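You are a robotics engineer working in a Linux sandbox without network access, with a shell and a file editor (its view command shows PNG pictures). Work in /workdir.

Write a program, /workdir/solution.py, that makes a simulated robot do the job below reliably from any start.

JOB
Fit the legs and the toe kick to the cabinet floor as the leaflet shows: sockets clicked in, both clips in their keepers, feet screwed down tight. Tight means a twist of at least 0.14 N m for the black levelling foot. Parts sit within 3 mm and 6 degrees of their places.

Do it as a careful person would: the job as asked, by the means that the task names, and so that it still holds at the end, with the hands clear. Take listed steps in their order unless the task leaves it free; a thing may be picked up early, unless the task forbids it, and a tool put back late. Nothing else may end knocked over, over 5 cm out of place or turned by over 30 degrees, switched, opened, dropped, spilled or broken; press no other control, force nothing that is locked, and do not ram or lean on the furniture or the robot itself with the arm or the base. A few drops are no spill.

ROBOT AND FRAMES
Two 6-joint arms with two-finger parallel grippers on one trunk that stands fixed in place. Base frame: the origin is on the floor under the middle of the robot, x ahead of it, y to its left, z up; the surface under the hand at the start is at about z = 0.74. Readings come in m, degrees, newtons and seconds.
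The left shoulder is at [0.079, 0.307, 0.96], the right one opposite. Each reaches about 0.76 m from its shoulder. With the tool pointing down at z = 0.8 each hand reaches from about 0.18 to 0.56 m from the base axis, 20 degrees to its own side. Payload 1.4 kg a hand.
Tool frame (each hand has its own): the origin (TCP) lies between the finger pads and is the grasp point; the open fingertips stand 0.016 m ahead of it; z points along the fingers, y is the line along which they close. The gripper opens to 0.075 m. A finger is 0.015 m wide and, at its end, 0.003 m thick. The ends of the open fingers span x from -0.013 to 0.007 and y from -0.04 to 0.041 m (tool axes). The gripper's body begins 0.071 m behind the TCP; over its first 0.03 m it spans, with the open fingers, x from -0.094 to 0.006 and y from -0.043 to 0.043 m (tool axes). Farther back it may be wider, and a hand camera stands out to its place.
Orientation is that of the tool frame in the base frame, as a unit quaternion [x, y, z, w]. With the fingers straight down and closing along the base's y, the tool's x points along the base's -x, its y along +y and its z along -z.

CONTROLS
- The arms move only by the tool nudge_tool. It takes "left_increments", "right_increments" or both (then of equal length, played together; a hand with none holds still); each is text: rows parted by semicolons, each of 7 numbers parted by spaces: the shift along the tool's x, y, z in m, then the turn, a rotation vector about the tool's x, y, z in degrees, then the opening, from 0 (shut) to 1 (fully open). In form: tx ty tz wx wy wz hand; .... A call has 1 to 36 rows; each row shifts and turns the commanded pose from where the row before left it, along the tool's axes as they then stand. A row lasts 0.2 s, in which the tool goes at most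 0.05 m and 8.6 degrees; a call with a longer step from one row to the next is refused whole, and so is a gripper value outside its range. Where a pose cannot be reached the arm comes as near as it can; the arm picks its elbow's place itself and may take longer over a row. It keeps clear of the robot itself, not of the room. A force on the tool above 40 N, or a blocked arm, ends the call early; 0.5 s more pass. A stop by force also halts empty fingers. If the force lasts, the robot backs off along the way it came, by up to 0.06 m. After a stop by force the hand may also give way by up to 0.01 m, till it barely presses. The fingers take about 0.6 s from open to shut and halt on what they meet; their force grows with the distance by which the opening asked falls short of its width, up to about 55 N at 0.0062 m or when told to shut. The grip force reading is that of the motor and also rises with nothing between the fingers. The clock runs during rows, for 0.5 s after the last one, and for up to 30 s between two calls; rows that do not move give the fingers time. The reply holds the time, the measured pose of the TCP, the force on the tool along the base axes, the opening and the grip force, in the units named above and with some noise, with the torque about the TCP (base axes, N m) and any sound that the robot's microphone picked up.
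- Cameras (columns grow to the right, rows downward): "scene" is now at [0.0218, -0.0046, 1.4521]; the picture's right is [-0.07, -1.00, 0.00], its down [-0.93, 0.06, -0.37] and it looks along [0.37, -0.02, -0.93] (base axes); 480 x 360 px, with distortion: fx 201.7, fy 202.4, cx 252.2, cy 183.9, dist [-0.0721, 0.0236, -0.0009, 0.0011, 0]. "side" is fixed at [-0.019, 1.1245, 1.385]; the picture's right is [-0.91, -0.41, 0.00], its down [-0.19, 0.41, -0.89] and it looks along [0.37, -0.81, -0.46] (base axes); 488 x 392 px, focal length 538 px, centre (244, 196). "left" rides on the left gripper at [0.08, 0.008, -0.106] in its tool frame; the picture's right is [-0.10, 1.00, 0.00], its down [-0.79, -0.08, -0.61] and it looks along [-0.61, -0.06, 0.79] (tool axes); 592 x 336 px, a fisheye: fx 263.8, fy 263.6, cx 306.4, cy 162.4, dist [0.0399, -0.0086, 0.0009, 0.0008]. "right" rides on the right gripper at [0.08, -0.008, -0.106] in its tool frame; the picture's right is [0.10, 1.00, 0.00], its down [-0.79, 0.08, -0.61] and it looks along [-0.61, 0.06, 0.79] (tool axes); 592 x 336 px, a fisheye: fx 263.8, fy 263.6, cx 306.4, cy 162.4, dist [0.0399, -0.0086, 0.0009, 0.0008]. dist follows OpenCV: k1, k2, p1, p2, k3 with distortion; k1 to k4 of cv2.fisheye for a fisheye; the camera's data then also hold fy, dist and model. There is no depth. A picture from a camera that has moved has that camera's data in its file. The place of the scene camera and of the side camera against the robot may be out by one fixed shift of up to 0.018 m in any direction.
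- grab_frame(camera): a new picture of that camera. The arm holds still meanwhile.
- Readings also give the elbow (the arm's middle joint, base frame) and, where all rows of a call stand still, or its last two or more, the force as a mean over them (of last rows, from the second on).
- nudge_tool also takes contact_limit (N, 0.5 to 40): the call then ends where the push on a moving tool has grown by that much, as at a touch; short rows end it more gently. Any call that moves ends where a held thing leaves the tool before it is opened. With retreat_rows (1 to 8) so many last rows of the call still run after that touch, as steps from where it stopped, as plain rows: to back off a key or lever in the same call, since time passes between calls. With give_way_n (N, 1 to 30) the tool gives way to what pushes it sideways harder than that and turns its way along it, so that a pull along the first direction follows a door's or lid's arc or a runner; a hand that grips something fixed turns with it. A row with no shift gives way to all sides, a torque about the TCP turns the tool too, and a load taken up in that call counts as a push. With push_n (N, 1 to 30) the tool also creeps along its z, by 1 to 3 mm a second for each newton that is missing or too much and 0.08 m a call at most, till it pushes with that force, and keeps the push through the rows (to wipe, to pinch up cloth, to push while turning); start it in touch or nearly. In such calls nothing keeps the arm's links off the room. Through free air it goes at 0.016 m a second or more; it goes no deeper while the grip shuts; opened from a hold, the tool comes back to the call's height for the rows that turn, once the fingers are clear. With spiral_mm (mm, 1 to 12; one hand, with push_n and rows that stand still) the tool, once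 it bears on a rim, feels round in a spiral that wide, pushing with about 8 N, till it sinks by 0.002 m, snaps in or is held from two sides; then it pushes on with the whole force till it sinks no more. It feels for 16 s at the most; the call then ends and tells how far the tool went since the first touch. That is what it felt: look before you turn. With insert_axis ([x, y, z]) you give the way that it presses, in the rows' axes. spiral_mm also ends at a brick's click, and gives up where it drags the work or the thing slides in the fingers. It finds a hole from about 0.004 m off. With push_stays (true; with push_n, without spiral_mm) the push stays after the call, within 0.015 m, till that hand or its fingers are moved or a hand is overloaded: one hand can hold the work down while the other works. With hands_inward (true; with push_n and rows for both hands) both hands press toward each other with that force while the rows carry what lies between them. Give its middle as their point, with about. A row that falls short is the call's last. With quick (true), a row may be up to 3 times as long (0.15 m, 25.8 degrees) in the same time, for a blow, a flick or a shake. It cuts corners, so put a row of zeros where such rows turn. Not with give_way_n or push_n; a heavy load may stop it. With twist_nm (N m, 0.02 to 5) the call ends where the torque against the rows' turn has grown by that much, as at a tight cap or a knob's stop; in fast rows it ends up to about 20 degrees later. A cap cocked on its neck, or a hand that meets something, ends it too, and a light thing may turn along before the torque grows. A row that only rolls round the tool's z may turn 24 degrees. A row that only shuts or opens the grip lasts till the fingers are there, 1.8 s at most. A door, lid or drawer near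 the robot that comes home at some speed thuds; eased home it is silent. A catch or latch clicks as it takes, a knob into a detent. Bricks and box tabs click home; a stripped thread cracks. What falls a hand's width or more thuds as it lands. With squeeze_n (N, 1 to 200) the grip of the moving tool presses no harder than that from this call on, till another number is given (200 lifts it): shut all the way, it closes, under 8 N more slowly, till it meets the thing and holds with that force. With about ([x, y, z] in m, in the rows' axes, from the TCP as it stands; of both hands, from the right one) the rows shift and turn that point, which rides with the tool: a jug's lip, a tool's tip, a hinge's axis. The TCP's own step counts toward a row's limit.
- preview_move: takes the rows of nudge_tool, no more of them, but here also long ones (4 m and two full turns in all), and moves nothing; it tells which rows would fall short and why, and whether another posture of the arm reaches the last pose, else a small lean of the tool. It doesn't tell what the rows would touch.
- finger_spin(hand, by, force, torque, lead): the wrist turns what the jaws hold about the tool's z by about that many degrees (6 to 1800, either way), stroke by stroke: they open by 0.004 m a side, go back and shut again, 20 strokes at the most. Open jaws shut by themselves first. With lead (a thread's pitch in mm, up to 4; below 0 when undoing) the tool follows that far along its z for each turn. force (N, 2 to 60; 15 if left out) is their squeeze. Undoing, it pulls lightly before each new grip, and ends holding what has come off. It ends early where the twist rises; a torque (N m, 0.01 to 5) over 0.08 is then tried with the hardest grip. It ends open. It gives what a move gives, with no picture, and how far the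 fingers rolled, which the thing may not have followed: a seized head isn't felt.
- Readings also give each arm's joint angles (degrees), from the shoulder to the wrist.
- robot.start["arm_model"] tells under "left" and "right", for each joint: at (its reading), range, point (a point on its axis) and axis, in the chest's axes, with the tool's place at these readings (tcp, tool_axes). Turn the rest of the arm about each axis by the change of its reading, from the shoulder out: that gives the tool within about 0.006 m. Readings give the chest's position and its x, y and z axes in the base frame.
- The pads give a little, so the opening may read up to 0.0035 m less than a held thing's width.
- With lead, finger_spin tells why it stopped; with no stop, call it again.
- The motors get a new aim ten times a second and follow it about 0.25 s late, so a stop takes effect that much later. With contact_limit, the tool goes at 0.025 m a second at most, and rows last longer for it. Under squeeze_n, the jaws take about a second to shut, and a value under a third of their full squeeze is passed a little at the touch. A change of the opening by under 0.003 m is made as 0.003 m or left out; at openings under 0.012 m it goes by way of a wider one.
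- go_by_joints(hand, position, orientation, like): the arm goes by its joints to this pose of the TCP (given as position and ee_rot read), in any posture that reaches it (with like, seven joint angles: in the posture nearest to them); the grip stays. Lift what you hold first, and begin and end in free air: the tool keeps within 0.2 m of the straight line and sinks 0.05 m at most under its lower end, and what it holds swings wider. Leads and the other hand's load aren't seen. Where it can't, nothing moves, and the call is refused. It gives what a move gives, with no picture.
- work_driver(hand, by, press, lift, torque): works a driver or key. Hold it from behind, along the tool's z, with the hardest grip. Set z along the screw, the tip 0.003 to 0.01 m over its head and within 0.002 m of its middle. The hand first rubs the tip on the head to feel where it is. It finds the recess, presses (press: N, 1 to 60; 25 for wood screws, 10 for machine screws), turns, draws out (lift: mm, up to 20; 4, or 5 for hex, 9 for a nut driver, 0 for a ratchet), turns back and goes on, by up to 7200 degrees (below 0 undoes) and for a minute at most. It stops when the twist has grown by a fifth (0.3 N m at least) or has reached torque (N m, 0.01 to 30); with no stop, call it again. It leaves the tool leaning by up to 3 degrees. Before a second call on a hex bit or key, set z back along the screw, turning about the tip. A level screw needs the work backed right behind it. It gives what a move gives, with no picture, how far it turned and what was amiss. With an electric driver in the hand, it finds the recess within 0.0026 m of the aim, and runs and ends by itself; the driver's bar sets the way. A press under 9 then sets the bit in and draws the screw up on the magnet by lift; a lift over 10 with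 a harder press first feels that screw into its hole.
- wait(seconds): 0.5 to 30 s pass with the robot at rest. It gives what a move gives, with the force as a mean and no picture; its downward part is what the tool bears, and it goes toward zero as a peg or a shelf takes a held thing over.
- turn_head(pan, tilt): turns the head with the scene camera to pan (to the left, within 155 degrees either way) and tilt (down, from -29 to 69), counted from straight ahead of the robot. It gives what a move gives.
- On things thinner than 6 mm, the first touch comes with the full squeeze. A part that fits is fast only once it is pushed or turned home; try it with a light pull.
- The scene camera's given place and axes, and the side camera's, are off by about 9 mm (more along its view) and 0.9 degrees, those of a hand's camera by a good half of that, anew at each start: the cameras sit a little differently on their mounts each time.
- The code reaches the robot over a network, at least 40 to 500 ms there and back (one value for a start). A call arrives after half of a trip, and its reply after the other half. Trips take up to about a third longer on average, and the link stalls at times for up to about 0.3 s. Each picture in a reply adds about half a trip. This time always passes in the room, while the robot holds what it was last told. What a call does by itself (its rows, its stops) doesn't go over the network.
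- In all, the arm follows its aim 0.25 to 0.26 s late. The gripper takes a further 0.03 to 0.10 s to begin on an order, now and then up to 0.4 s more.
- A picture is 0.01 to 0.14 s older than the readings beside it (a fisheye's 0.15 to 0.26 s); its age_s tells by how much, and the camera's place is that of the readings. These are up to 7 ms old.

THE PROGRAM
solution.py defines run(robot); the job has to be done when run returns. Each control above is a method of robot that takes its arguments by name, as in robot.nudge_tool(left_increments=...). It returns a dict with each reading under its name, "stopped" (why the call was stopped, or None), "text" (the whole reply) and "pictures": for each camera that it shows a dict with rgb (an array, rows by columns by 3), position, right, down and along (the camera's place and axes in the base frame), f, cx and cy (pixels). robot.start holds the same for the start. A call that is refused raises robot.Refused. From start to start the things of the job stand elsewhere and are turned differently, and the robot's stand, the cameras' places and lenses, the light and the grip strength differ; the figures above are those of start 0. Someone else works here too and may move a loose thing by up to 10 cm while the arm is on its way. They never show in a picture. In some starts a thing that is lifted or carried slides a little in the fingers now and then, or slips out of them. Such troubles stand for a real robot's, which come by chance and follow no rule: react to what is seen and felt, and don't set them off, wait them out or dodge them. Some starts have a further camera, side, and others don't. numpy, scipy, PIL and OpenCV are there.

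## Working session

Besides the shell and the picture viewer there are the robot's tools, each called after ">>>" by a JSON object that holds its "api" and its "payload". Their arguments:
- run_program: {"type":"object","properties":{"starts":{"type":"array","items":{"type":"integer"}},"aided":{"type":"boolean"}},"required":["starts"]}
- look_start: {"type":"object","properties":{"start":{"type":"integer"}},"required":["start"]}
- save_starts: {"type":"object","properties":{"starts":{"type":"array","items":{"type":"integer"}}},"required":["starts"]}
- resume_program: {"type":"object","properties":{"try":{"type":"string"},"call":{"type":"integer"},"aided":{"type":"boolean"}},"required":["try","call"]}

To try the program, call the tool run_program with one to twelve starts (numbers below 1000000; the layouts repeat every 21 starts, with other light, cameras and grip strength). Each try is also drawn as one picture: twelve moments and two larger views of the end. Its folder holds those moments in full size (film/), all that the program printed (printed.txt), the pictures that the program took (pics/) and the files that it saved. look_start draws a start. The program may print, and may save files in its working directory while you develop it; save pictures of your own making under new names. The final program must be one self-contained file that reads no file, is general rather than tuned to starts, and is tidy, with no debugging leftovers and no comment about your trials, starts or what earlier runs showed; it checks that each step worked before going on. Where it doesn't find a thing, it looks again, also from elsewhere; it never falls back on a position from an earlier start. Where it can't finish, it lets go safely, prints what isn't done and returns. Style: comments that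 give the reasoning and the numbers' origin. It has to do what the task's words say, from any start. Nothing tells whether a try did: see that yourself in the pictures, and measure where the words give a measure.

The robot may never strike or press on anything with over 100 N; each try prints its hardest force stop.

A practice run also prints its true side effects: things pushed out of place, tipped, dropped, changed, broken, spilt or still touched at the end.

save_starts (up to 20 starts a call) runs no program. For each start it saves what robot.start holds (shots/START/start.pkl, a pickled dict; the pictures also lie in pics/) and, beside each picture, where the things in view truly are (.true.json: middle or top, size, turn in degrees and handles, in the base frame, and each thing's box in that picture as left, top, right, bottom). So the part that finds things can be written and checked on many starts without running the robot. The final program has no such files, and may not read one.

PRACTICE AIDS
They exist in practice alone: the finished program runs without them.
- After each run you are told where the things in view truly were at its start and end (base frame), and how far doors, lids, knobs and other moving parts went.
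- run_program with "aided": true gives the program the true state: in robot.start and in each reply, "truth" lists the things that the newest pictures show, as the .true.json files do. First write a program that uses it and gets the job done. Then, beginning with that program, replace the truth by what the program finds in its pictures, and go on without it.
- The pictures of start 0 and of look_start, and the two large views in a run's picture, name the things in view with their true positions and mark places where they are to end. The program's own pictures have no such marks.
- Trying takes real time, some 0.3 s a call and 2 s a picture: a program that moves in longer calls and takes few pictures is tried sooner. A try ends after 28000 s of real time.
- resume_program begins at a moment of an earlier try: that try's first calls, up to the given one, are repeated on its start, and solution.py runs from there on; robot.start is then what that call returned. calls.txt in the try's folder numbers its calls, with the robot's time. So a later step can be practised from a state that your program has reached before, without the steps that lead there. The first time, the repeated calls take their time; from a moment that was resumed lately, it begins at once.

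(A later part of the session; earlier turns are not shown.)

```bash
cd /workdir && cat src/p5_world.py
```

```text
# ------------------------------------------------------------------------------- calibration

class Calibration:
    """A Kalman filter over all that is off: for each arm its base, its joints' fixed errors,
    their errors that come and go with the posture, and the camera's mount; the head camera's
    mount; and the panel's pose. It also stands for the panel as the holder of fitted parts."""

    SIZE = 60
    FIXED = {"left": slice(0, 6), "right": slice(24, 30)}
    PASSING = {"left": slice(6, 12), "right": slice(30, 36)}
    BASE = {"left": slice(12, 18), "right": slice(36, 42)}
    MOUNT = {"left": slice(18, 24), "right": slice(42, 48), "scene": slice(48, 54)}
    PLACE = slice(54, 60)
    # Degrees. The task gives 2 to 6 at the fingertips; nearly all of it sits in the wrist.
    FIXED_SPREAD = np.array([0.5, 0.6, 0.6, 3, 3, 3])
    PASSING_SPREAD = np.array([0.07, 0.1, 0.1, 0.18, 0.18, 0.18])

    def __init__(self):
        self.x, self.P, self.panel = np.zeros(self.SIZE), np.zeros((self.SIZE,) * 2), None
        self.last_joints = {}
        for name in SIDES:
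            self.restart(self.FIXED[name], np.diag(self.FIXED_SPREAD ** 2))
            self.restart(self.PASSING[name], np.diag(self.PASSING_SPREAD ** 2))
            self.restart(self.BASE[name], spread((12, 4, 4), (0.4, 0.5, 0.2)))
            self.restart(self.MOUNT[name], spread((3, 3, 6), 0.4))
        self.restart(self.MOUNT["scene"], spread((9, 9, 14), 0.9))

    def restart(self, part, cov):
        self.x[part] = self.P[part] = self.P[:, part] = 0
        self.P[part, part] = cov

    def set_panel(self, X):
        self.panel = X
        self.restart(self.PLACE, spread((20, 20, 1), (0.1, 0.1, 3)))

    def loosen_panel(self, millimetres, degrees):
        self.P[self.PLACE, self.PLACE] += spread((millimetres, millimetres, 0), (0, 0, degrees))

    @property
    def pose(self):
        return self.panel @ twist(self.x[self.PLACE])

    def offsets(self, name, x=None):
        x = self.x if x is None else x
        return x[self.FIXED[name]] + x[self.PASSING[name]]

    def base(self, name, x=None):
        at = shoulder(SIDES[name])
        return shift(at) @ twist((self.x if x is None else x)[self.BASE[name]]) @ shift(-at)

    def correction(self, name, q, x=None):
        """What turns a pose as read into the true one."""
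        read, true = tool_at(SIDES[name], [q, q + self.offsets(name, x)])
        return self.base(name, x) @ true @ inverse(read)

    def mounted(self, view, x=None):
        return view.given @ twist((self.x if x is None else x)[self.MOUNT[view.name]])

    def camera(self, view, x=None):
        if view.name not in SIDES:
            return self.mounted(view, x)
        return self.correction(view.name, view.joints, x) @ self.mounted(view, x)

    def panel_in(self, view, x):
        return inverse(self.camera(view, x)) @ self.panel @ twist(x[self.PLACE])

    def base_in(self, view, x):
        return inverse(self.camera(view, x))

    def tool_in(self, view, x=None):
        return inverse(self.mounted(view, x)) @ view.tool

    def moved(self, name, q):
        """The passing errors are forgotten over some 30 degrees of travel."""
        keep = np.exp(-0.02 - norm(q - self.last_joints.get(name, q)) / 30)
        part = self.PASSING[name]
        self.last_joints[name] = q
        self.x[part] *= keep
        self.P[part] *= keep
        self.P[:, part] *= keep
        self.P[part, part] += (1 - keep ** 2) * np.diag(self.PASSING_SPREAD ** 2)

    def linear(self, predict, view, x):
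        X, H = predict(view, x), np.zeros((6, self.SIZE))
        parts = [table[view.name] for table in (self.FIXED, self.PASSING, self.BASE, self.MOUNT)
                 if view.name in table]
        for k in np.r_[(*parts, self.PLACE)]:
            D = inverse(X) @ predict(view, x + 1e-6 * np.eye(self.SIZE)[k])
            H[:, k] = D[[0, 1, 2, 2, 0, 1], [3, 3, 3, 1, 2, 0]] / 1e-6
        return X, H

    def expect(self, predict, view):
        """The pose in the camera that predict gives, and its covariance."""
        X, H = self.linear(predict, view, self.x)
        return X, H @ self.P @ H.T

    def learn(self, predict, view, fit):
        # Neighbouring edge points share their errors, hence half the information and a floor.
        noise = np.linalg.inv(fit.info / 2 + np.eye(6)) + spread_in(spread(0.15, 0.04), fit.X)
        X, cov = self.expect(predict, view)
        miss = untwist(inverse(X) @ fit.X)
        if view.name in SIDES and miss @ np.linalg.solve(cov + noise, miss) > 20:
            # A surprise: under load or at full stretch the joints give way by up to a degree.
            part = self.PASSING[view.name]
            self.P[part, part] += np.diag((5 * self.PASSING_SPREAD) ** 2)
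        x = self.x
        for _ in range(3):
            X, H = self.linear(predict, view, x)
            gain = self.P @ H.T @ np.linalg.inv(H @ self.P @ H.T + noise)
            before, x = x, self.x + gain @ (untwist(inverse(X) @ fit.X) + H @ (x - self.x))
            if np.abs(H @ (x - before)).max() < 0.005:
                break
        rest = np.eye(self.SIZE) - gain @ H
        self.x, self.P = x, rest @ self.P @ rest.T + gain @ noise @ gain.T
        view.pose = self.camera(view)


# ------------------------------------------------------------------------------- height maps
# Seen from above, in cells of 2 mm; rows run along x.

CELL, MAP_CORNER, MAP_SHAPE = 0.002, np.array([-0.1, -0.85]), (575, 850)
MAP_XY = MAP_CORNER + CELL * np.stack(np.indices(MAP_SHAPE), -1)
# The slab that carries the arms; it can overhang the table.
PLATFORM = Shape([box((-74, 166), (-430, 430), (797, 857), BLACK)], DARK)
ARM_BASES = Shape([Tube(1000 * shoulder(side)[:2], 58, (857, 1040), BLACK) for side in SIDES.values()], DARK)


def cells(points):
    k = ((points[..., :2] - MAP_CORNER) / CELL + 0.5).astype(np.int32)
    return np.clip(k[..., 0], 0, MAP_SHAPE[0] - 1), np.clip(k[..., 1], 0, MAP_SHAPE[1] - 1)


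def largest(mask):
    _, labels, stats, _ = cv2.connectedComponentsWithStats(mask.astype(np.uint8))
    return labels == 1 + stats[1:, cv2.CC_STAT_AREA].argmax() if len(stats) > 1 else labels > 0


def filled(mask):
    """The convex hull of a mask."""
    out = np.zeros(mask.shape, np.uint8)
    if mask.any():
        cv2.fillConvexPoly(out, cv2.convexHull(cv2.findNonZero(mask.astype(np.uint8))), 1)
    return out > 0


def stamp(heights, shape, X):
    """Raise a height map to the tops of a shape's solids."""
    for solid in shape.solids:
        points = carry(X, solid.points)
        hull = cv2.convexHull(np.stack(cells(points)[::-1], -1))
        x, y, w, h = cv2.boundingRect(hull)
        patch = cv2.fillConvexPoly(np.zeros((h, w), np.float32), hull - np.int32([x, y]),
                                   float(points[:, 2].max()))
        np.maximum(heights[y:y + h, x:x + w], patch, out=heights[y:y + h, x:x + w])


class Obstacles:
    """A height map, widened by each of some clearances."""

    CLEARANCES = (0.002, 0.004, 0.008, 0.014, 0.022)

    def __init__(self, heights):
        self.maps = []
        for step in np.diff((0,) + self.CLEARANCES):
            heights = cv2.dilate(heights, disc(round(step / CELL)))
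            self.maps.append(heights)

    def level(self, points, margin):
        """How many of the clearances each cloud keeps while it stays a margin above the map."""
        rows, columns = cells(points)
        flat, z = rows * MAP_SHAPE[1] + columns, points[..., 2] - margin
        level, alive = np.zeros(len(points), int), np.arange(len(points))
        for heights in self.maps:
            alive = alive[(z[alive] > heights.ravel()[flat[alive]]).all(-1)]
            level[alive] += 1
        return level


# ------------------------------------------------------------------------------------- scene

class Scene:
    """What is known of the table, and the ways to learn it from pictures."""

    def __init__(self, robot):
        self.robot, self.calibration = robot, Calibration()
        self.arms, self.things, self.mats = {}, [], {}
        self.mat = self.fixed = None
        self.numbers = itertools.count()
        self.snapped, self.last_loss = False, np.array([0.2, 0, TABLE])

    @property
    def panel(self):
        return self.calibration.pose

    def loose(self, kind=None):
        return [t for t in self.things if t.holder is None and kind in (None, t.kind)]

    def missing(self):
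        return [k for k in LEAFLET_ORDER if sum(t.kind is k for t in self.things) < k.count]

    def heights(self, without=()):
        heights = self.fixed.copy()
        stamp(heights, PANEL, self.panel)
        for thing in self.things:
            if thing not in without and thing.holder in (None, self.calibration):
                stamp(heights, thing.kind.shape, thing.pose)
        return heights

    def support(self, point):
        """Height of the level on which a thing at this point would rest."""
        x, y, _ = np.abs(carry(inverse(self.panel), point))
        return self.panel[2, 3] if x < 0.19 and y < 0.12 else TABLE

    def picture(self, name):
        arm = self.arms.get(name)
        if arm:
            # A picture is up to 0.26 s old, and a stretched arm is slow to come to rest.
            arm.call("wait", seconds=0.5 if arm.joints[2] > 45 else 2)
        view = View(self.robot.grab_frame(camera=name)["pictures"][name], self.mats.get(name))
        view.name, view.number, self.mats[name] = name, next(self.numbers), view.mat
        if arm:
            view.joints, view.tool, view.width = arm.joints, arm.read_pose, arm.width
            view.given = arm.read_pose @ arm.mount
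            self.calibration.moved(name, arm.joints)
        view.pose = self.calibration.camera(view)
        return view

    def standing(self, without=()):
        """All that is known, with its pose."""
        posed = [(PLATFORM, LEVEL)] + [(t.kind.shape, t.pose) for t in self.things if t not in without]
        if self.calibration.panel is not None and PANEL not in without:
            posed.append((PANEL, self.panel))
        return posed

    def bodies(self, view, without=()):
        """All that is known to stand in a picture, posed in its camera's frame."""
        posed = [(shape, inverse(view.pose) @ X) for shape, X in self.standing(without)]
        if view.name in SIDES:
            tool = self.calibration.tool_in(view)
            posed.append((HOUSING, tool))
            posed += [(FINGERS[s], tool @ shift([0, s * view.width / 2, 0])) for s in FINGERS]
        return [(shape, X) for shape, X in posed if carry(X, shape.middle)[2] > -shape.radius]

    # -- calibrating

    def see_fingers(self, view):
        """The fingers' place in the picture tells how the camera sits on its mount."""
        X, cov = self.calibration.expect(self.calibration.tool_in, view)
        fit = best_fit(view, finger_pair(view.width), X, cov + spread(0.3, 0.1), [(HOUSING, X)], 10)
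        if fit.quality > 0.45:
            self.calibration.learn(self.calibration.tool_in, view, fit)

    def see_platform(self, view):
        """The robot's own platform tells how the head camera sits."""
        X, cov = self.calibration.expect(self.calibration.base_in, view)
        fit = max((Fit(view, PLATFORM, X, 1.5 * cov, seed=seed) for seed in range(8)), key=lambda f: f.score)
        if fit.quality > 0.5:
            # The arms hide its ends, so the fit says little of its place along the front edge.
            fit.info = np.linalg.inv(np.linalg.inv(fit.info + np.eye(6)) + spread((0, 25, 0), 0))
            self.calibration.learn(self.calibration.base_in, view, fit)

    def fit_panel(self, view, slack):
        """Sockets that have clicked in count as part of the panel: they hide its holes, and they
        show well where its edges are hidden."""
        sockets = [t for t in self.things if t.kind is SOCKETS and t.done]
        X, cov = self.calibration.expect(self.calibration.panel_in, view)
        cov = 1.5 * cov + spread((slack[0], slack[0], 0.3), (0.05, 0.05, slack[1])) + spread_in(spread(2, 0.3), X)
        return best_fit(view, panel_with(sockets), X, cov, self.bodies(view, [PANEL, *sockets]), 5, enough=0.55)

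    def see_panel(self, view):
        """Calibrate on the panel, allowing for a shove if it is not where it was.
        None if too little of it can show in this picture."""
        for slack in ((0.3, 0.05), (4, 1.5)):
            fit = self.fit_panel(view, slack)
            if fit.outline.weight.sum() < 40:
                return None
            if fit.quality > 0.45 and fit.score > 0.4:
                if slack[0] > 1:
                    self.calibration.loosen_panel(*slack)
                self.calibration.learn(self.calibration.panel_in, view, fit)
                return True
        return False

    # -- the whole table, from the head

    def from_above(self, view, layer, z):
        """A layer of the picture as a map of the level z."""
        uv = view.show(np.dstack([MAP_XY, np.full(MAP_SHAPE, z)])).astype(np.float32)
        return cv2.remap(layer.astype(np.float32), uv, None, cv2.INTER_LINEAR)

    def map_mat(self, view):
        """The mat, and the leaflet: the large white area that reaches into it from behind."""
        green = np.uint8(self.from_above(view, view.classes[MAT], TABLE) > 0.5)
        green = cv2.morphologyEx(green, cv2.MORPH_OPEN, disc(6))
        mat = filled(green & largest(cv2.dilate(green, disc(30))))
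        # It may go on for some 6 cm where the platform hides it.
        hidden = self.from_above(view, view.cover([(PLATFORM, inverse(view.pose))], 3), TABLE) > 0.5
        mat |= hidden & np.roll(mat, -30, 0)
        white = (self.from_above(view, view.classes[WHITE], TABLE) > 0.5) & mat & (MAP_XY[..., 0] > 0.4)
        self.leaflet = np.uint8(filled(largest(cv2.morphologyEx(np.uint8(white), cv2.MORPH_CLOSE, disc(3)))))
        self.mat = cv2.erode(np.uint8(mat), disc(5)) > cv2.dilate(self.leaflet, disc(3))

    def find_panel(self, view):
        """The best match of a wooden rectangle, then the way round that suits its holes."""
        wood = self.from_above(view, view.classes[WOOD], TABLE + PANEL_THICKNESS) * self.mat
        wood, matches = wood[::2, ::2].astype(np.float32), []
        for heading in range(0, 180, 3):
            x, y, _ = np.abs(carry(rot(2, -heading), grid((-240, 240), (-240, 240), (0, 0), 4))).T
            outside = np.maximum(x - 0.19, y - 0.12).reshape(121, 121)
            match = cv2.filter2D(wood, -1, np.float32(np.where(outside < 0, 1, -1.0 * (outside < 0.016))))
            matches.append((match.max(), heading, np.unravel_index(match.argmax(), match.shape)))
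        _, heading, cell = max(matches)
        X = shift([*MAP_XY[::2, ::2][cell], TABLE + PANEL_THICKNESS]) @ rot(2, heading)
        holes = mm(*((x + peg, y, 0) for x, y in SOCKET_PLACES for peg in (-24, 24)))
        cov, others = spread((4, 4, 8), (0.7, 0.7, 1.5)), self.bodies(view, [PANEL, *self.things])
        fit = best_fit(view, PANEL, inverse(view.pose) @ X, cov, others)
        if self.calibration.panel is None:
            half = min(rot(2, [0, 180]),
                       key=lambda R: lookup(view.tone, view.pixels(carry(fit.X @ R, holes)))[:, 0].sum())
        else:
            half = min(rot(2, [0, 180]), key=lambda R: gap(X @ R, self.panel)[1])
        fit = best_fit(view, PANEL, fit.X @ half, cov, others)
        if fit.quality < 0.35:
            raise Trouble("the panel is not to be seen")
        self.calibration.set_panel(X @ half)
        self.calibration.learn(self.calibration.panel_in, view, fit)

    def map_fixtures(self, view):
        """Heights of what never moves: the table, the wooden holders, the leaflet and the robot."""
        self.fixed = np.full(MAP_SHAPE, TABLE, np.float32)
        wood = view.classes[WOOD] * ~view.cover(self.bodies(view, self.loose(SOCKETS) + self.loose(FEET)), 3)
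        wood = ((self.from_above(view, wood, TABLE + 0.012) > 0.5) & self.mat).astype(np.uint8)
        wood = cv2.morphologyEx(cv2.morphologyEx(wood, cv2.MORPH_OPEN, disc(3)), cv2.MORPH_CLOSE, disc(13))
        # The sockets' rack is broad and 14 mm high, the feet's channel narrow and 19 mm.
        rack = cv2.dilate(cv2.morphologyEx(wood, cv2.MORPH_OPEN, disc(14)), disc(8))
        self.fixed += wood * np.where(rack, 0.014, 0.019)
        # The leaflet leans back by about 35 degrees and is 0.25 m high. Only at its foot does
        # the map show it as wide as it is.
        columns = np.flatnonzero(self.leaflet.any(0))
        if len(columns) > 50:
            x, y = MAP_XY[self.leaflet.argmax(0)[columns], columns][len(columns) // 4:-len(columns) // 4].T
            slope, offset = np.polyfit(y, x, 1)
            behind, along = MAP_XY @ [1, -slope] - offset + 0.004, MAP_XY @ [slope, 1]
            foot = along[(self.leaflet > 0) & (behind < 0.04)]
            within = (behind > 0) & (along > foot.min() - 0.004) & (along < foot.max() + 0.004)
            self.fixed += within * np.minimum(0.02 + 1.7 * behind, 0.3)
        stamp(self.fixed, PLATFORM, LEVEL)
        stamp(self.fixed, ARM_BASES, LEVEL)

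    # -- single things

    def see(self, view, thing, *slacks, least=0.42, changes=()):
        """Measure a thing near its known pose. True if the picture bears it out. A wider slack
        is tried unless a narrower one has fitted plainly, and has to fit distinctly better."""
        guess, best = inverse(view.pose) @ thing.pose, None
        held = thing.holder in self.arms.values()
        # The glossy board, and a part in the hand's shade, take on the colours around them.
        colour = 0.3 if thing.kind is BOARDS or held else 0.6
        for slack in slacks:
            fit = best_fit(view, thing.kind.shape, guess, thing.cov + slack, self.bodies(view, [thing]), 3)
            if fit.score > least and fit.support > 15 and fit.colours()[0] > colour:
                best, least = fit, fit.score + (0.13 if held else 0.05)
                if fit.score > 0.68:
                    break
        if best is None:
            return False
        # Most close views show neither end of the board, and a fitted leg cannot turn.
        if thing.kind is not BOARDS and thing.holder is not self.calibration:
            changes = thing.kind.subtle
        best = best.scanned(changes)
        X = best.X.copy()
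        if thing.kind in (SOCKETS, LEGS, CLIPS):
            # From near by, their bevelled edges make these seem 1.3 mm farther off than they are.
            X[:3, 3] -= 0.0013 * unit(carry(X, thing.kind.shape.middle))
        thing.put(view.pose @ X)
        thing.cov, thing.seen_from, thing.seen_in = best.narrowed(), norm(X[:3, 3]), view.number
        return True

    def see_standing(self, view, thing, changes=()):
        """Measure a thing that is known to stand upright on the table or the panel. A view that
        shows little must not undo a better one, so it is first taken not to have moved."""
        X = thing.pose
        thing.put(shift([*X[:2, 3], self.support(X[:3, 3])]) @ rot(2, thing.heading))
        thing.cov[2:5] = thing.cov[:, 2:5] = 0
        return self.see(view, thing, spread((0.1, 1, 0.5), (0.15, 0.15, 0.3)), spread((6, 6, 0.5), (0.15, 0.15, 3)),
                        least=0.48, changes=changes)

    def unhidden(self, eye, thing, bodies):
        """Which of a thing's points these bodies leave in sight of an eye."""
        points = carry(inverse(eye) @ thing.pose, thing.kind.points)
        return cast([(shape, inverse(eye) @ X) for shape, X in bodies], unit(points))[0] > norm(points) - 0.003

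    def in_view(self, view, thing):
        """The share of a thing that nothing known hides and that lies inside the picture."""
        points = carry(inverse(view.pose) @ thing.pose, thing.kind.points)
        bodies = [(shape, view.pose @ X) for shape, X in self.bodies(view, [thing])]
        return (self.unhidden(view.pose, thing, bodies) & view.inside(view.pixels(points)) & (points[:, 2] > 0)).mean()

    def has_left(self, view, thing):
        """Whether a thing's place is in plain view and lacks its colour."""
        mask = view.silhouette(thing.kind.shape, inverse(view.pose) @ thing.pose) > 0
        return self.in_view(view, thing) > 0.6 and view.likeness(thing.kind.shape)[mask].mean() < 0.45

    def resting_slack(self, thing, millimetres, degrees):
        """Doubt about a resting thing: mostly in its place and heading."""
        return spread_in(spread((millimetres, millimetres, 1.5), (1, 1, degrees)),
                         inverse(upright(thing.pose)))

    def review(self, view, wanted=None, near=0.42):
        """Measure again the loose things in plain view, and a wanted one even if it is partly
        hidden; forget those that are not there, and find those that are missing."""
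        doubted = []
        for thing in sorted(self.loose(), key=lambda t: norm(t.middle - view.pose[:3, 3])):
            distance = norm(thing.middle - view.pose[:3, 3])
            shown = self.in_view(view, thing) if distance < near else 0
            if thing.kind is BOARDS:
                if shown > 0.2:
                    thing.doubts = 0 if self.see_standing(view, thing) else thing.doubts + (thing is wanted)
                if thing.doubts > 1:
                    self.things.remove(thing)
            # Kind and rest are decided anew whenever the camera has come much nearer.
            elif shown > (0.4 if thing is wanted else 0.8) and (
                    distance < 0.7 * thing.seen_from
                    or not self.see(view, thing, self.resting_slack(thing, 2.5, 3), least=0.5)):
                self.things.remove(thing)
                doubted.append(thing)
        self.find(view, SMALL_KINDS, near)
        # Against the leaflet or the panel a part is hard to find afresh. It is kept if it still
        # fits, and for two more looks if at least its colour is still there.
        for thing in doubted:
            if all(norm(other.middle - thing.middle) > 0.035 for other in self.loose()):
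                fits = self.see(view, thing, self.resting_slack(thing, 5, 8), least=0.55)
                thing.doubts = 0 if fits else thing.doubts + 1
                if fits or (thing.doubts < 3 and not self.has_left(view, thing)):
                    self.things.append(thing)
        for thing in self.loose():
            if thing.seen_in == view.number:
                self.ground(view, thing)

    def ground(self, view, thing):
        """Correct a thing's measured pose by how it has to rest."""
        # A leg, foot or clip that seems nearly upright is so exactly, as nothing could prop it.
        if thing.kind in (LEGS, FEET, CLIPS) and tilt(thing.pose) < 9:
            middle = thing.kind.shape.middle
            thing.put(shift(thing.middle) @ rot(2, thing.heading) @ shift(-middle))
        # If it seems sunk, either the distance or the camera's height is off: half each.
        points, sight = carry(thing.pose, thing.kind.points), view.pose[:3, 3] - thing.middle
        sunk = max(0, min(map(self.support, points[::8])) - points[:, 2].min())
        thing.put(shift(sunk * (sight / sight[2] + UP) / 2) @ thing.pose)

    def find(self, view, kinds, near):
        """Explain the blobs of these kinds' colours that no known thing accounts for."""
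        uv = np.dstack(np.meshgrid(*(np.arange(1.5, n, 4) for n in view.size)))
        ground = view.on_level(uv, TABLE + 0.015)
        allowed = self.mat[cells(ground)] & view.inside(uv, 0) & (norm(ground - view.pose[:3, 3]) < near + 0.15)
        allowed = np.kron(allowed, np.ones((4, 4), bool)) \
            & ~view.cover(self.bodies(view, [] if kinds == (BOARDS,) else [PANEL]), 2)
        tried = np.zeros_like(allowed)
        likeness = np.max([view.likeness(k.shape) for k in kinds], 0)
        for _ in range(24):
            mask = cv2.morphologyEx(np.uint8((likeness > 0.5) & allowed & ~tried), cv2.MORPH_OPEN,
                                    disc(3 if view.fisheye else 1))
            blob = largest(mask)
            if not blob.any():
                return
            centre = np.argwhere(blob).mean(0)[::-1]
            reach = norm(view.on_level(centre, TABLE + 0.02) - view.pose[:3, 3])
            # The smallest part, a clip on its side, shows some 900 square mm.
            small = blob.sum() * (reach / view.focal[0]) ** 2 < 4e-4
            thing = None if small or reach > near else self.explain(view, blob, allowed, kinds)
            if thing is None:
                tried |= blob
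                continue
            thing.seen_in = view.number
            self.add(thing)
            allowed &= ~view.cover([(thing.kind.shape, inverse(view.pose) @ thing.pose)], 2)
            self.ground(view, thing)
            if kinds == (BOARDS,):
                return

    def add(self, thing):
        """Two things cannot share a place; and one too many means that another has gone."""
        for old in self.loose():
            if norm(old.middle - thing.middle) < (0.06 if old.seen_from > 0.6 > thing.seen_from
                                                  and old.kind is thing.kind else 0.025):
                self.things.remove(old)
        self.things.append(thing)

    def explain(self, view, blob, allowed, kinds):
        """The kind and resting pose that best explain a blob, or a part of it."""
        x, y, w, h = cv2.boundingRect(np.uint8(blob))
        centre, to_camera = np.argwhere(blob).mean(0)[::-1], inverse(view.pose)
        floor = self.support(view.on_level(centre, TABLE + 0.03))
        others, fits = self.bodies(view), []
        for kind in kinds:
            shape, likeness = kind.shape, view.likeness(kind.shape)
            if (likeness[blob] > 0.7).mean() < 0.15:
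                continue
            pixels = view.focal[0] / norm(view.on_level(centre, floor + 0.04) - view.pose[:3, 3])
            half = int(1.25 * shape.radius * pixels) + 2
            votes = np.pad((2 * likeness - 1) * allowed, half).astype(np.float32)
            window, matches = votes[y:y + h + 2 * half, x:x + w + 2 * half], []
            for R, unusual in kind.poses(3 if kind is BOARDS else 15):
                middle = carry(R, shape.middle)

                def pose_at(uv):
                    return shift(view.on_level(uv, floor + middle[2]) - middle) @ R

                template = view.silhouette(shape, to_camera @ pose_at(centre), centre - half, (2 * half + 1,) * 2)
                match = cv2.matchTemplate(window, np.float32(template), cv2.TM_CCORR)
                _, most, _, at = cv2.minMaxLoc(match)
                matches.append((most / blob.sum() - unusual, unusual, pose_at(np.add(at, (x, y)) * 1.0)))
            chosen = []
            for value, unusual, X in sorted(matches, key=lambda m: -m[0]):
                if len(chosen) < 4 and all(min(gap(X @ S, Y)[1] for S in kind.alike) > 22 for Y in chosen):
                    chosen.append(X)
                    fits.append((value, unusual, kind, X))
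        best = None
        for value, unusual, kind, X in sorted(fits, key=lambda f: -f[0])[:7]:
            turn = 2 if kind is BOARDS else 7
            cov = spread_in(spread((3, 3, 4), (2, 2, turn)), inverse(upright(X) @ shift(kind.shape.middle)))
            fit = Fit(view, kind.shape, to_camera @ X, cov, others, 3)
            share, shown, shading = fit.colours()
            mask = view.silhouette(kind.shape, fit.X) * allowed
            value = ((2 * view.likeness(kind.shape) - 1) * mask).sum() / blob.sum()
            value = 0.7 * value + fit.score + 0.5 * share + 0.3 * shading - unusual
            # The board's glossy face may mirror the mat, but then its long edges are plain.
            sound = fit.score > 0.55 and share > 0.5 and shown > 0.4 if kind is BOARDS else \
                fit.score > 0.42 and share > 0.7 and shown > 0.55
            if sound and fit.support > 10 + 15 * view.fisheye and (best is None or value > best[0]):
                best = value, kind, fit
        if best is None:
            return None
        kind, fit = best[1], best[2].scanned(best[1].subtle)
        return Thing(kind, view.pose @ fit.X, fit.narrowed(), norm(fit.X[:3, 3]))
```

```bash
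cd /workdir && cat src/p6_arm.py src/p7_survey.py
```

```text
# -------------------------------------------------------------------------------------- arms

# N m per radian, from the joints' deflection under known loads.
STIFFNESS = np.array([330, 330, 370, 13.5, 13, 8])


class Arm:
    """One arm. Aim is the pose last commanded and read_pose the one that the motors tell;
    pose is where the tool truly is, as far as the calibration knows."""

    def __init__(self, name, scene):
        self.name, self.side, self.scene = name, SIDES[name], scene
        self.read(scene.robot.start)
        self.aim, self.opening, self.lead = self.read_pose, FULL_OPENING, np.zeros(6)
        self.mount = inverse(self.read_pose) @ camera_pose(scene.robot.start["pictures"][name])
        self.load_width, self.load_as_taken, self.load_from, self.mishaps = 0, LEVEL, LEVEL, []

    def read(self, reply):
        def value(key):
            return np.array(reply[f"{self.name}_{key}"], float)

        self.read_pose = shift(value("position"))
        self.read_pose[:3, :3] = Rotation.from_quat(value("ee_rot")).as_matrix()
        q, s = value("joint angles"), self.side
        self.joints = np.array([-s * q[0], q[1], q[3], q[4], s * (q[5] - 90), s * q[6]])
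        self.width, self.force = float(value("gripper_width")), value("force")
        self.torque = value("ft_torque")

    @property
    def pose(self):
        return self.scene.calibration.correction(self.name, self.joints) @ self.read_pose

    def joints_at(self, M):
        """The joint readings at which the tool truly is at M."""
        calibration = self.scene.calibration
        return joints_for(self.side, inverse(calibration.base(self.name)) @ M) - calibration.offsets(self.name)

    def pose_at(self, q):
        calibration = self.scene.calibration
        return calibration.base(self.name) @ tool_at(self.side, q + calibration.offsets(self.name))

    def call(self, control, **arguments):
        reply = getattr(self.scene.robot, control)(**arguments)
        for arm in self.scene.arms.values():
            arm.read(reply)
        self.scene.snapped |= "snap" in reply["text"]
        return reply

    def send(self, aims, opening=None, rest=0, **options):
        """Command these poses in turn, then some rows of rest. The reply's "short" tells
        whether the call ended early."""
        self.opening = self.opening if opening is None else min(opening, FULL_OPENING)
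        steps, last = [], self.aim
        for aim in aims:
            distance, angle = gap(last, aim)
            # A row may go 0.05 m and 8.6 degrees.
            for pose in between(last, aim, 1 + int(max(distance / 0.04, angle / 8))):
                steps.append(untwist(inverse(last) @ pose))
                last = pose
        steps += [np.zeros(6)] * rest
        for k in range(0, len(steps), 36):
            rows = "; ".join("%.5f %.5f %.5f %.3f %.3f %.3f %.4f"
                             % (*d[:3], *np.degrees(d[3:]), self.opening / FULL_OPENING)
                             for d in steps[k:k + 36])
            reply = self.call("nudge_tool", **{self.name + "_increments": rows}, **options)
            reply["short"] = bool(reply["stopped"]) or "out of reach" in reply["text"]
            if reply["short"]:
                last = self.read_pose
                break
        self.aim = last
        thing = self.load
        if thing and not self.opening and (self.width < self.load_width - 0.008 or "left the tool" in reply["text"]):
            self.scene.things.remove(thing)
            self.scene.last_loss = self.pose[:3, 3]
            raise Trouble(f"the {thing.kind.name} slipped out of the fingers")
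        return reply

    def as_read(self, M):
        return inverse(self.scene.calibration.correction(self.name, self.joints_at(M))) @ M

    def follow(self, poses, opening=None, rest=1):
        """Go through true poses in free air."""
        reply = self.send([self.as_read(M) for M in poses], opening, rest)
        if reply["short"]:
            raise Trouble(f"the {self.name} arm was stopped on its way: {reply['stopped'] or 'out of reach'}")

    def off(self, goal, point):
        """What is missing to a goal: the shift of a point of the tool, and the turn (base axes)."""
        pose = self.pose
        return np.r_[carry(goal, point) - carry(pose, point), untwist(goal @ inverse(pose))[3:]]

    def height_over(self, goal, point):
        """Under a push the links bend, unseen by the motors, by a millimetre for each 4 N."""
        return max(self.force[2] - 3, 0) / 4000 - self.off(goal, point)[2]

    def nudged(self, motion, point):
        """The aim after such a motion."""
        centre = carry(self.aim, point)
        return shift(centre) @ twist(motion) @ shift(-centre) @ self.aim

    def settle(self, goal, point=PAD, within=0.001, degrees=1.0, tries=6):
        """Friction leaves the tool millimetres from its aim: move the aim until it is there.
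        Each try backs off by more than every joint's friction and comes again the same way,
        so that the friction is the same each time."""
        for _ in range(tries):
            off = self.off(goal, point)
            if norm(off[:2]) < within and abs(off[2]) < 0.0015 and np.degrees(norm(off[3:])) < degrees:
                return
            aim = self.nudged(off, point)
            away = tool_at(self.side, joints_for(self.side, shift(0.007 * UP) @ aim) + [0.5, 0, 0, 0, -1.4, 1.5])
            reply = self.send([away, away, *between(away, aim, 2)], rest=1)
            # Friction alone reads as up to some 15 N.
            if reply["stopped"] or norm(self.force) > 26:
                self.send([shift(0.015 * UP) @ self.read_pose], rest=1)
                raise Trouble(f"the {self.name} hand has met something")
            if reply["short"]:
                return

    def anchor(self, pose):
        """Note how far the aim has to lead, against friction and weight, to be at this true pose."""
        self.lead = joints_for(self.side, self.aim) - self.joints_at(pose)

    def bent(self, pose, point, force, torque=(0, 0, 0)):
        """The aim at which the soft joints, held at a true pose, exert a force at a point of the
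        tool and a torque (base axes)."""
        q = self.joints_at(pose)
        bend = jacobian(self.side, q, point).T @ np.r_[force, torque] / STIFFNESS
        return tool_at(self.side, q + self.lead + np.degrees(bend))

    def work(self, point, moves, opening=None, rest=1, **options):
        """Go through true poses, each with the loads that the tool is to exert there."""
        return self.send([self.bent(pose, point, *loads) for pose, *loads in moves], opening, rest, **options)

    def shyness(self, tools):
        """What has gone wrong once is likely to go wrong again if it is done the same way."""
        return sum(2 * (norm((tools - M)[..., :3, 3]) < 0.08) * (norm((tools - M)[..., :3, :3]).max(-1) < 0.35)
                   for M in self.mishaps)

    # -- finding a way

    @property
    def load(self):
        return next((thing for thing in self.scene.things if thing.holder is self), None)

    def points(self, opening):
        """Points of the hand and of what it holds, in the tool frame."""
        if self.load is None:
            return hand_points(opening, self.side)
        return np.vstack([hand_points(self.width, self.side), carry(self.load.X, self.load.kind.points)])

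    def clearance(self, tools, opening, obstacles):
        """The level of clearance that the empty hand has at each of these poses."""
        hand = hand_points(opening, self.side)
        # The robot keeps clear of its platform by its own readings, not by the truth.
        x, _, z = carry(tool_at(self.side, self.joints_at(tools)), hand).T
        edge, _, top = PLATFORM.points.max(0)
        return obstacles.level(carry(tools, hand), 0.001) * ~((x < edge + 0.001) & (z < top)).any(0)

    def route(self, goal, opening):
        """A way up and out of the present pose, across by the joints, and down to the goal."""
        obstacles = Obstacles(self.scene.heights())
        points = np.vstack([self.points(opening), self.points(self.opening)])

        def ways_out(M):
            outward = unit((M[:3, 3] - shoulder(self.side)) * [1, 1, 0])
            for up, out in itertools.product((0, 0.025, 0.05, 0.08, 0.12, 0.17, 0.23),
                                             (0, -0.04, -0.09, -0.15, 0.04, 0.09)):
                way = np.array(between(M, shift(up * UP + out * outward) @ M, 6 if up or out else 1))
                q = self.joints_at(way)
                # Straight up nothing can be in the way.
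                if joint_room(q).min() > min(1, joint_room(self.joints_at(M)) - 0.01) and (
                        not out or obstacles.level(carry(way, points), 0.004).min() >= 2):
                    yield up + 1.5 * abs(out), list(way), q[-1]

        pairs = sorted(itertools.product(ways_out(self.pose), list(ways_out(goal))),
                       key=lambda pair: pair[0][0] + pair[1][0])
        # Where the wrist's range lets the tool rise no farther, the shoulder can swing it higher.
        for (margin, level), swing in itertools.product(((0.025, 5), (0.012, 3)), (0, 14, 28)):
            for (_, up, first), (_, down, last) in pairs:
                stops = [first, *(q - [0, swing, 0, 0, 0, 0] for q in (first, last)), last]
                legs = [self.pose_at(np.linspace(a, b, 2 + int(np.abs(b - a).max() / 2)))
                        for a, b in zip(stops, stops[1:])]
                if all(obstacles.level(carry(leg, points), margin).min() >= level
                       for leg in (legs[1][[0, -1]], legs[1][::4], np.vstack(legs))):
                    return thinned([self.pose, *up, *np.vstack(legs), *down[::-1], goal])
        raise Trouble(f"no free way for the {self.name} hand")

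    def travel(self, goal, opening=None):
        """Go to a pose in free air; the other arm gets out of the way first."""
        for other in self.scene.arms.values():
            if other is not self and gap(goal, self.home)[0] > 0.01:
                other.park()
        opening = self.opening if opening is None else opening
        self.follow(self.route(goal, opening), opening, rest=2)

    @property
    def home(self):
        """Beside the robot, out of the head camera's view of the table."""
        return hand_pose((0.16, 0.52 * self.side, 1.0), 60 * self.side, 0)

    @property
    def parked(self):
        return gap(self.pose, self.home)[0] < 0.04

    def park(self):
        if not self.parked:
            self.travel(self.home)

    def view_points(self, point, distance, obstacles):
        """Poses at which the tool points at a place from a distance, with their costs and rolls.
        That puts the place into the half of the picture that the fingers leave free."""
        headings, pitches, nearer = (a.ravel() for a in np.meshgrid(
            np.arange(-180, 180, 15), np.arange(-20, 61, 10), (0, 0.05, 0.1, 0.16)))
        poses = hand_pose(point, headings, pitches) @ shift(np.outer(distance + nearer, -UP))
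        q = self.joints_at(poses)
        cost = (pitches / 40) ** 2 + 12 * nearer + np.abs(q[:, 4]) / 60 + np.abs(q[:, 5]) / 200
        fit = np.flatnonzero(joint_room(q) > 6)
        fit = fit[obstacles.level(carry(poses[fit], self.points(FULL_OPENING)), 0.03) == 5]
        return poses[fit], cost[fit], q[fit, 5]


def thinned(poses):
    """As few of the poses as keep the steps within a row's length; corners stay."""
    kept = [poses[0]]
    for before, pose, after in zip(poses, poses[1:], poses[2:]):
        distance, angle = gap(kept[-1], after)
        so_far, on = pose[:3, 3] - kept[-1][:3, 3], after[:3, 3] - pose[:3, 3]
        if distance > 0.035 or angle > 7.5 or (min(norm(so_far), norm(on)) > 0.001
                                               and unit(so_far) @ unit(on) < 0.8):
            kept.append(pose)
    return kept[1:] + [poses[-1]]


# ------------------------------------------------------------------------------------ survey

class Survey(Scene):
    """The scene together with the arms that go and look at it."""

    def __init__(self, robot):
        super().__init__(robot)
        self.arms = {name: Arm(name, self) for name in SIDES}

    def views(self, point, distance, thing=None, count=3, facing=0 * UP):
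        """Hand pictures of a place, each from another side, the best first: from where the
        others hide little of a given thing, and along or against a given direction."""
        obstacles, choices, eyes = Obstacles(self.heights()), [], []
        for arm in self.arms.values():
            poses, costs, _ = arm.view_points(point, distance, obstacles)
            for k in np.argsort(costs)[:40 * (arm.load is None)]:
                eye = carry(poses[k], CAMERA_PLACE)
                hidden = 0 if thing is None else 1 - self.unhidden(shift(eye), thing, self.standing([thing])).mean()
                askew = norm(np.cross(unit((eye - point) * [1, 1, 0]), facing))
                choices.append((costs[k] + 6 * hidden + 2 * askew + 0.6 * arm.parked, eye, arm, poses[k]))
        for _, eye, arm, pose in sorted(choices, key=lambda choice: choice[0]):
            if count and all(norm(eye - used) > 0.08 for used in eyes):
                eyes.append(eye)
                try:
                    arm.travel(pose, FULL_OPENING)
                except Trouble:
                    if len(eyes) > 3:
                        raise
                    continue
                count -= 1
                view = self.picture(arm.name)
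                self.see_panel(view)
                yield view

    def overview(self):
        for arm in self.arms.values():
            arm.park()
        return self.picture("scene")

    def begin(self, pan):
        self.calibration, self.things = Calibration(), []
        # The hands start well above the table and go outward and back from there.
        for arm in self.arms.values():
            ends = joints_for(arm.side, np.array([arm.aim, arm.home]))
            arm.follow(thinned(tool_at(arm.side, np.linspace(*ends, 30))))
        self.robot.turn_head(pan=pan, tilt=62)
        view = self.picture("scene")
        self.see_platform(view)
        self.map_mat(view)
        self.find_panel(view)
        self.map_fixtures(view)
        for arm in self.arms.values():
            self.calibrate(arm)
        # Now that the hands have placed the panel, the head's picture can be placed by it.
        view.pose = self.calibration.camera(view)
        self.map_mat(view)
        self.find(view, (BOARDS,), 2)
        self.find(view, SMALL_KINDS, 2)
        self.map_fixtures(view)

    def calibrate(self, arm):
        """Views of the panel with the wrist turned three ways sort out the joints' errors."""
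        for roll in (0, 70, -70):
            poses, costs, rolls = arm.view_points(self.panel[:3, 3] + mm(-30, 60 * arm.side, 0), 0.19,
                                                  Obstacles(self.heights()))
            arm.travel(poses[np.argmin(costs + np.abs(rolls - roll) / 15)])
            view = self.picture(arm.name)
            self.see_fingers(view)
            self.see_panel(view)

    def inspect(self):
        """Take a closer look at what only the head has seen, from the right to the left."""
        for _ in range(14):
            rough = [t for t in self.loose() if t.seen_from > 0.6 and t.kind is not BOARDS]
            if not rough:
                return
            thing = min(rough, key=lambda t: t.middle[1])
            near = [t.middle for t in rough if norm(t.middle - thing.middle) < 0.16]
            for view in self.views(np.mean(near, 0), 0.16, count=1):
                self.review(view)
            thing.seen_from = min(thing.seen_from, 0.59)

    def look_round(self):
        """See from the head what has changed on the table."""
        view = self.overview()
        if not self.see_panel(view):
            self.find_panel(view)
            self.inspect_panel()
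        self.things = [t for t in self.things if t.holder is not None or not self.has_left(view, t)]
        if BOARDS in self.missing():
            self.find(view, (BOARDS,), 2)
        self.find(view, SMALL_KINDS, 2)
        self.inspect()

    def inspect_panel(self):
        for _ in self.views(self.panel[:3, 3], 0.19, count=2):
            pass

    def search(self, wanting):
        """Go over the table with the hand cameras for as long as some kinds are wanting."""
        places = [p for p in grid((220, 660), (-480, 480), (750, 750), 240) if self.mat[cells(p)]]
        for point in [self.last_loss] + sorted(places, key=lambda p: norm(p - self.last_loss)):
            for view in self.views(point, 0.14, count=1) if wanting() else ():
                self.review(view)
                if BOARDS in wanting():
                    self.find(view, (BOARDS,), 0.6)
```

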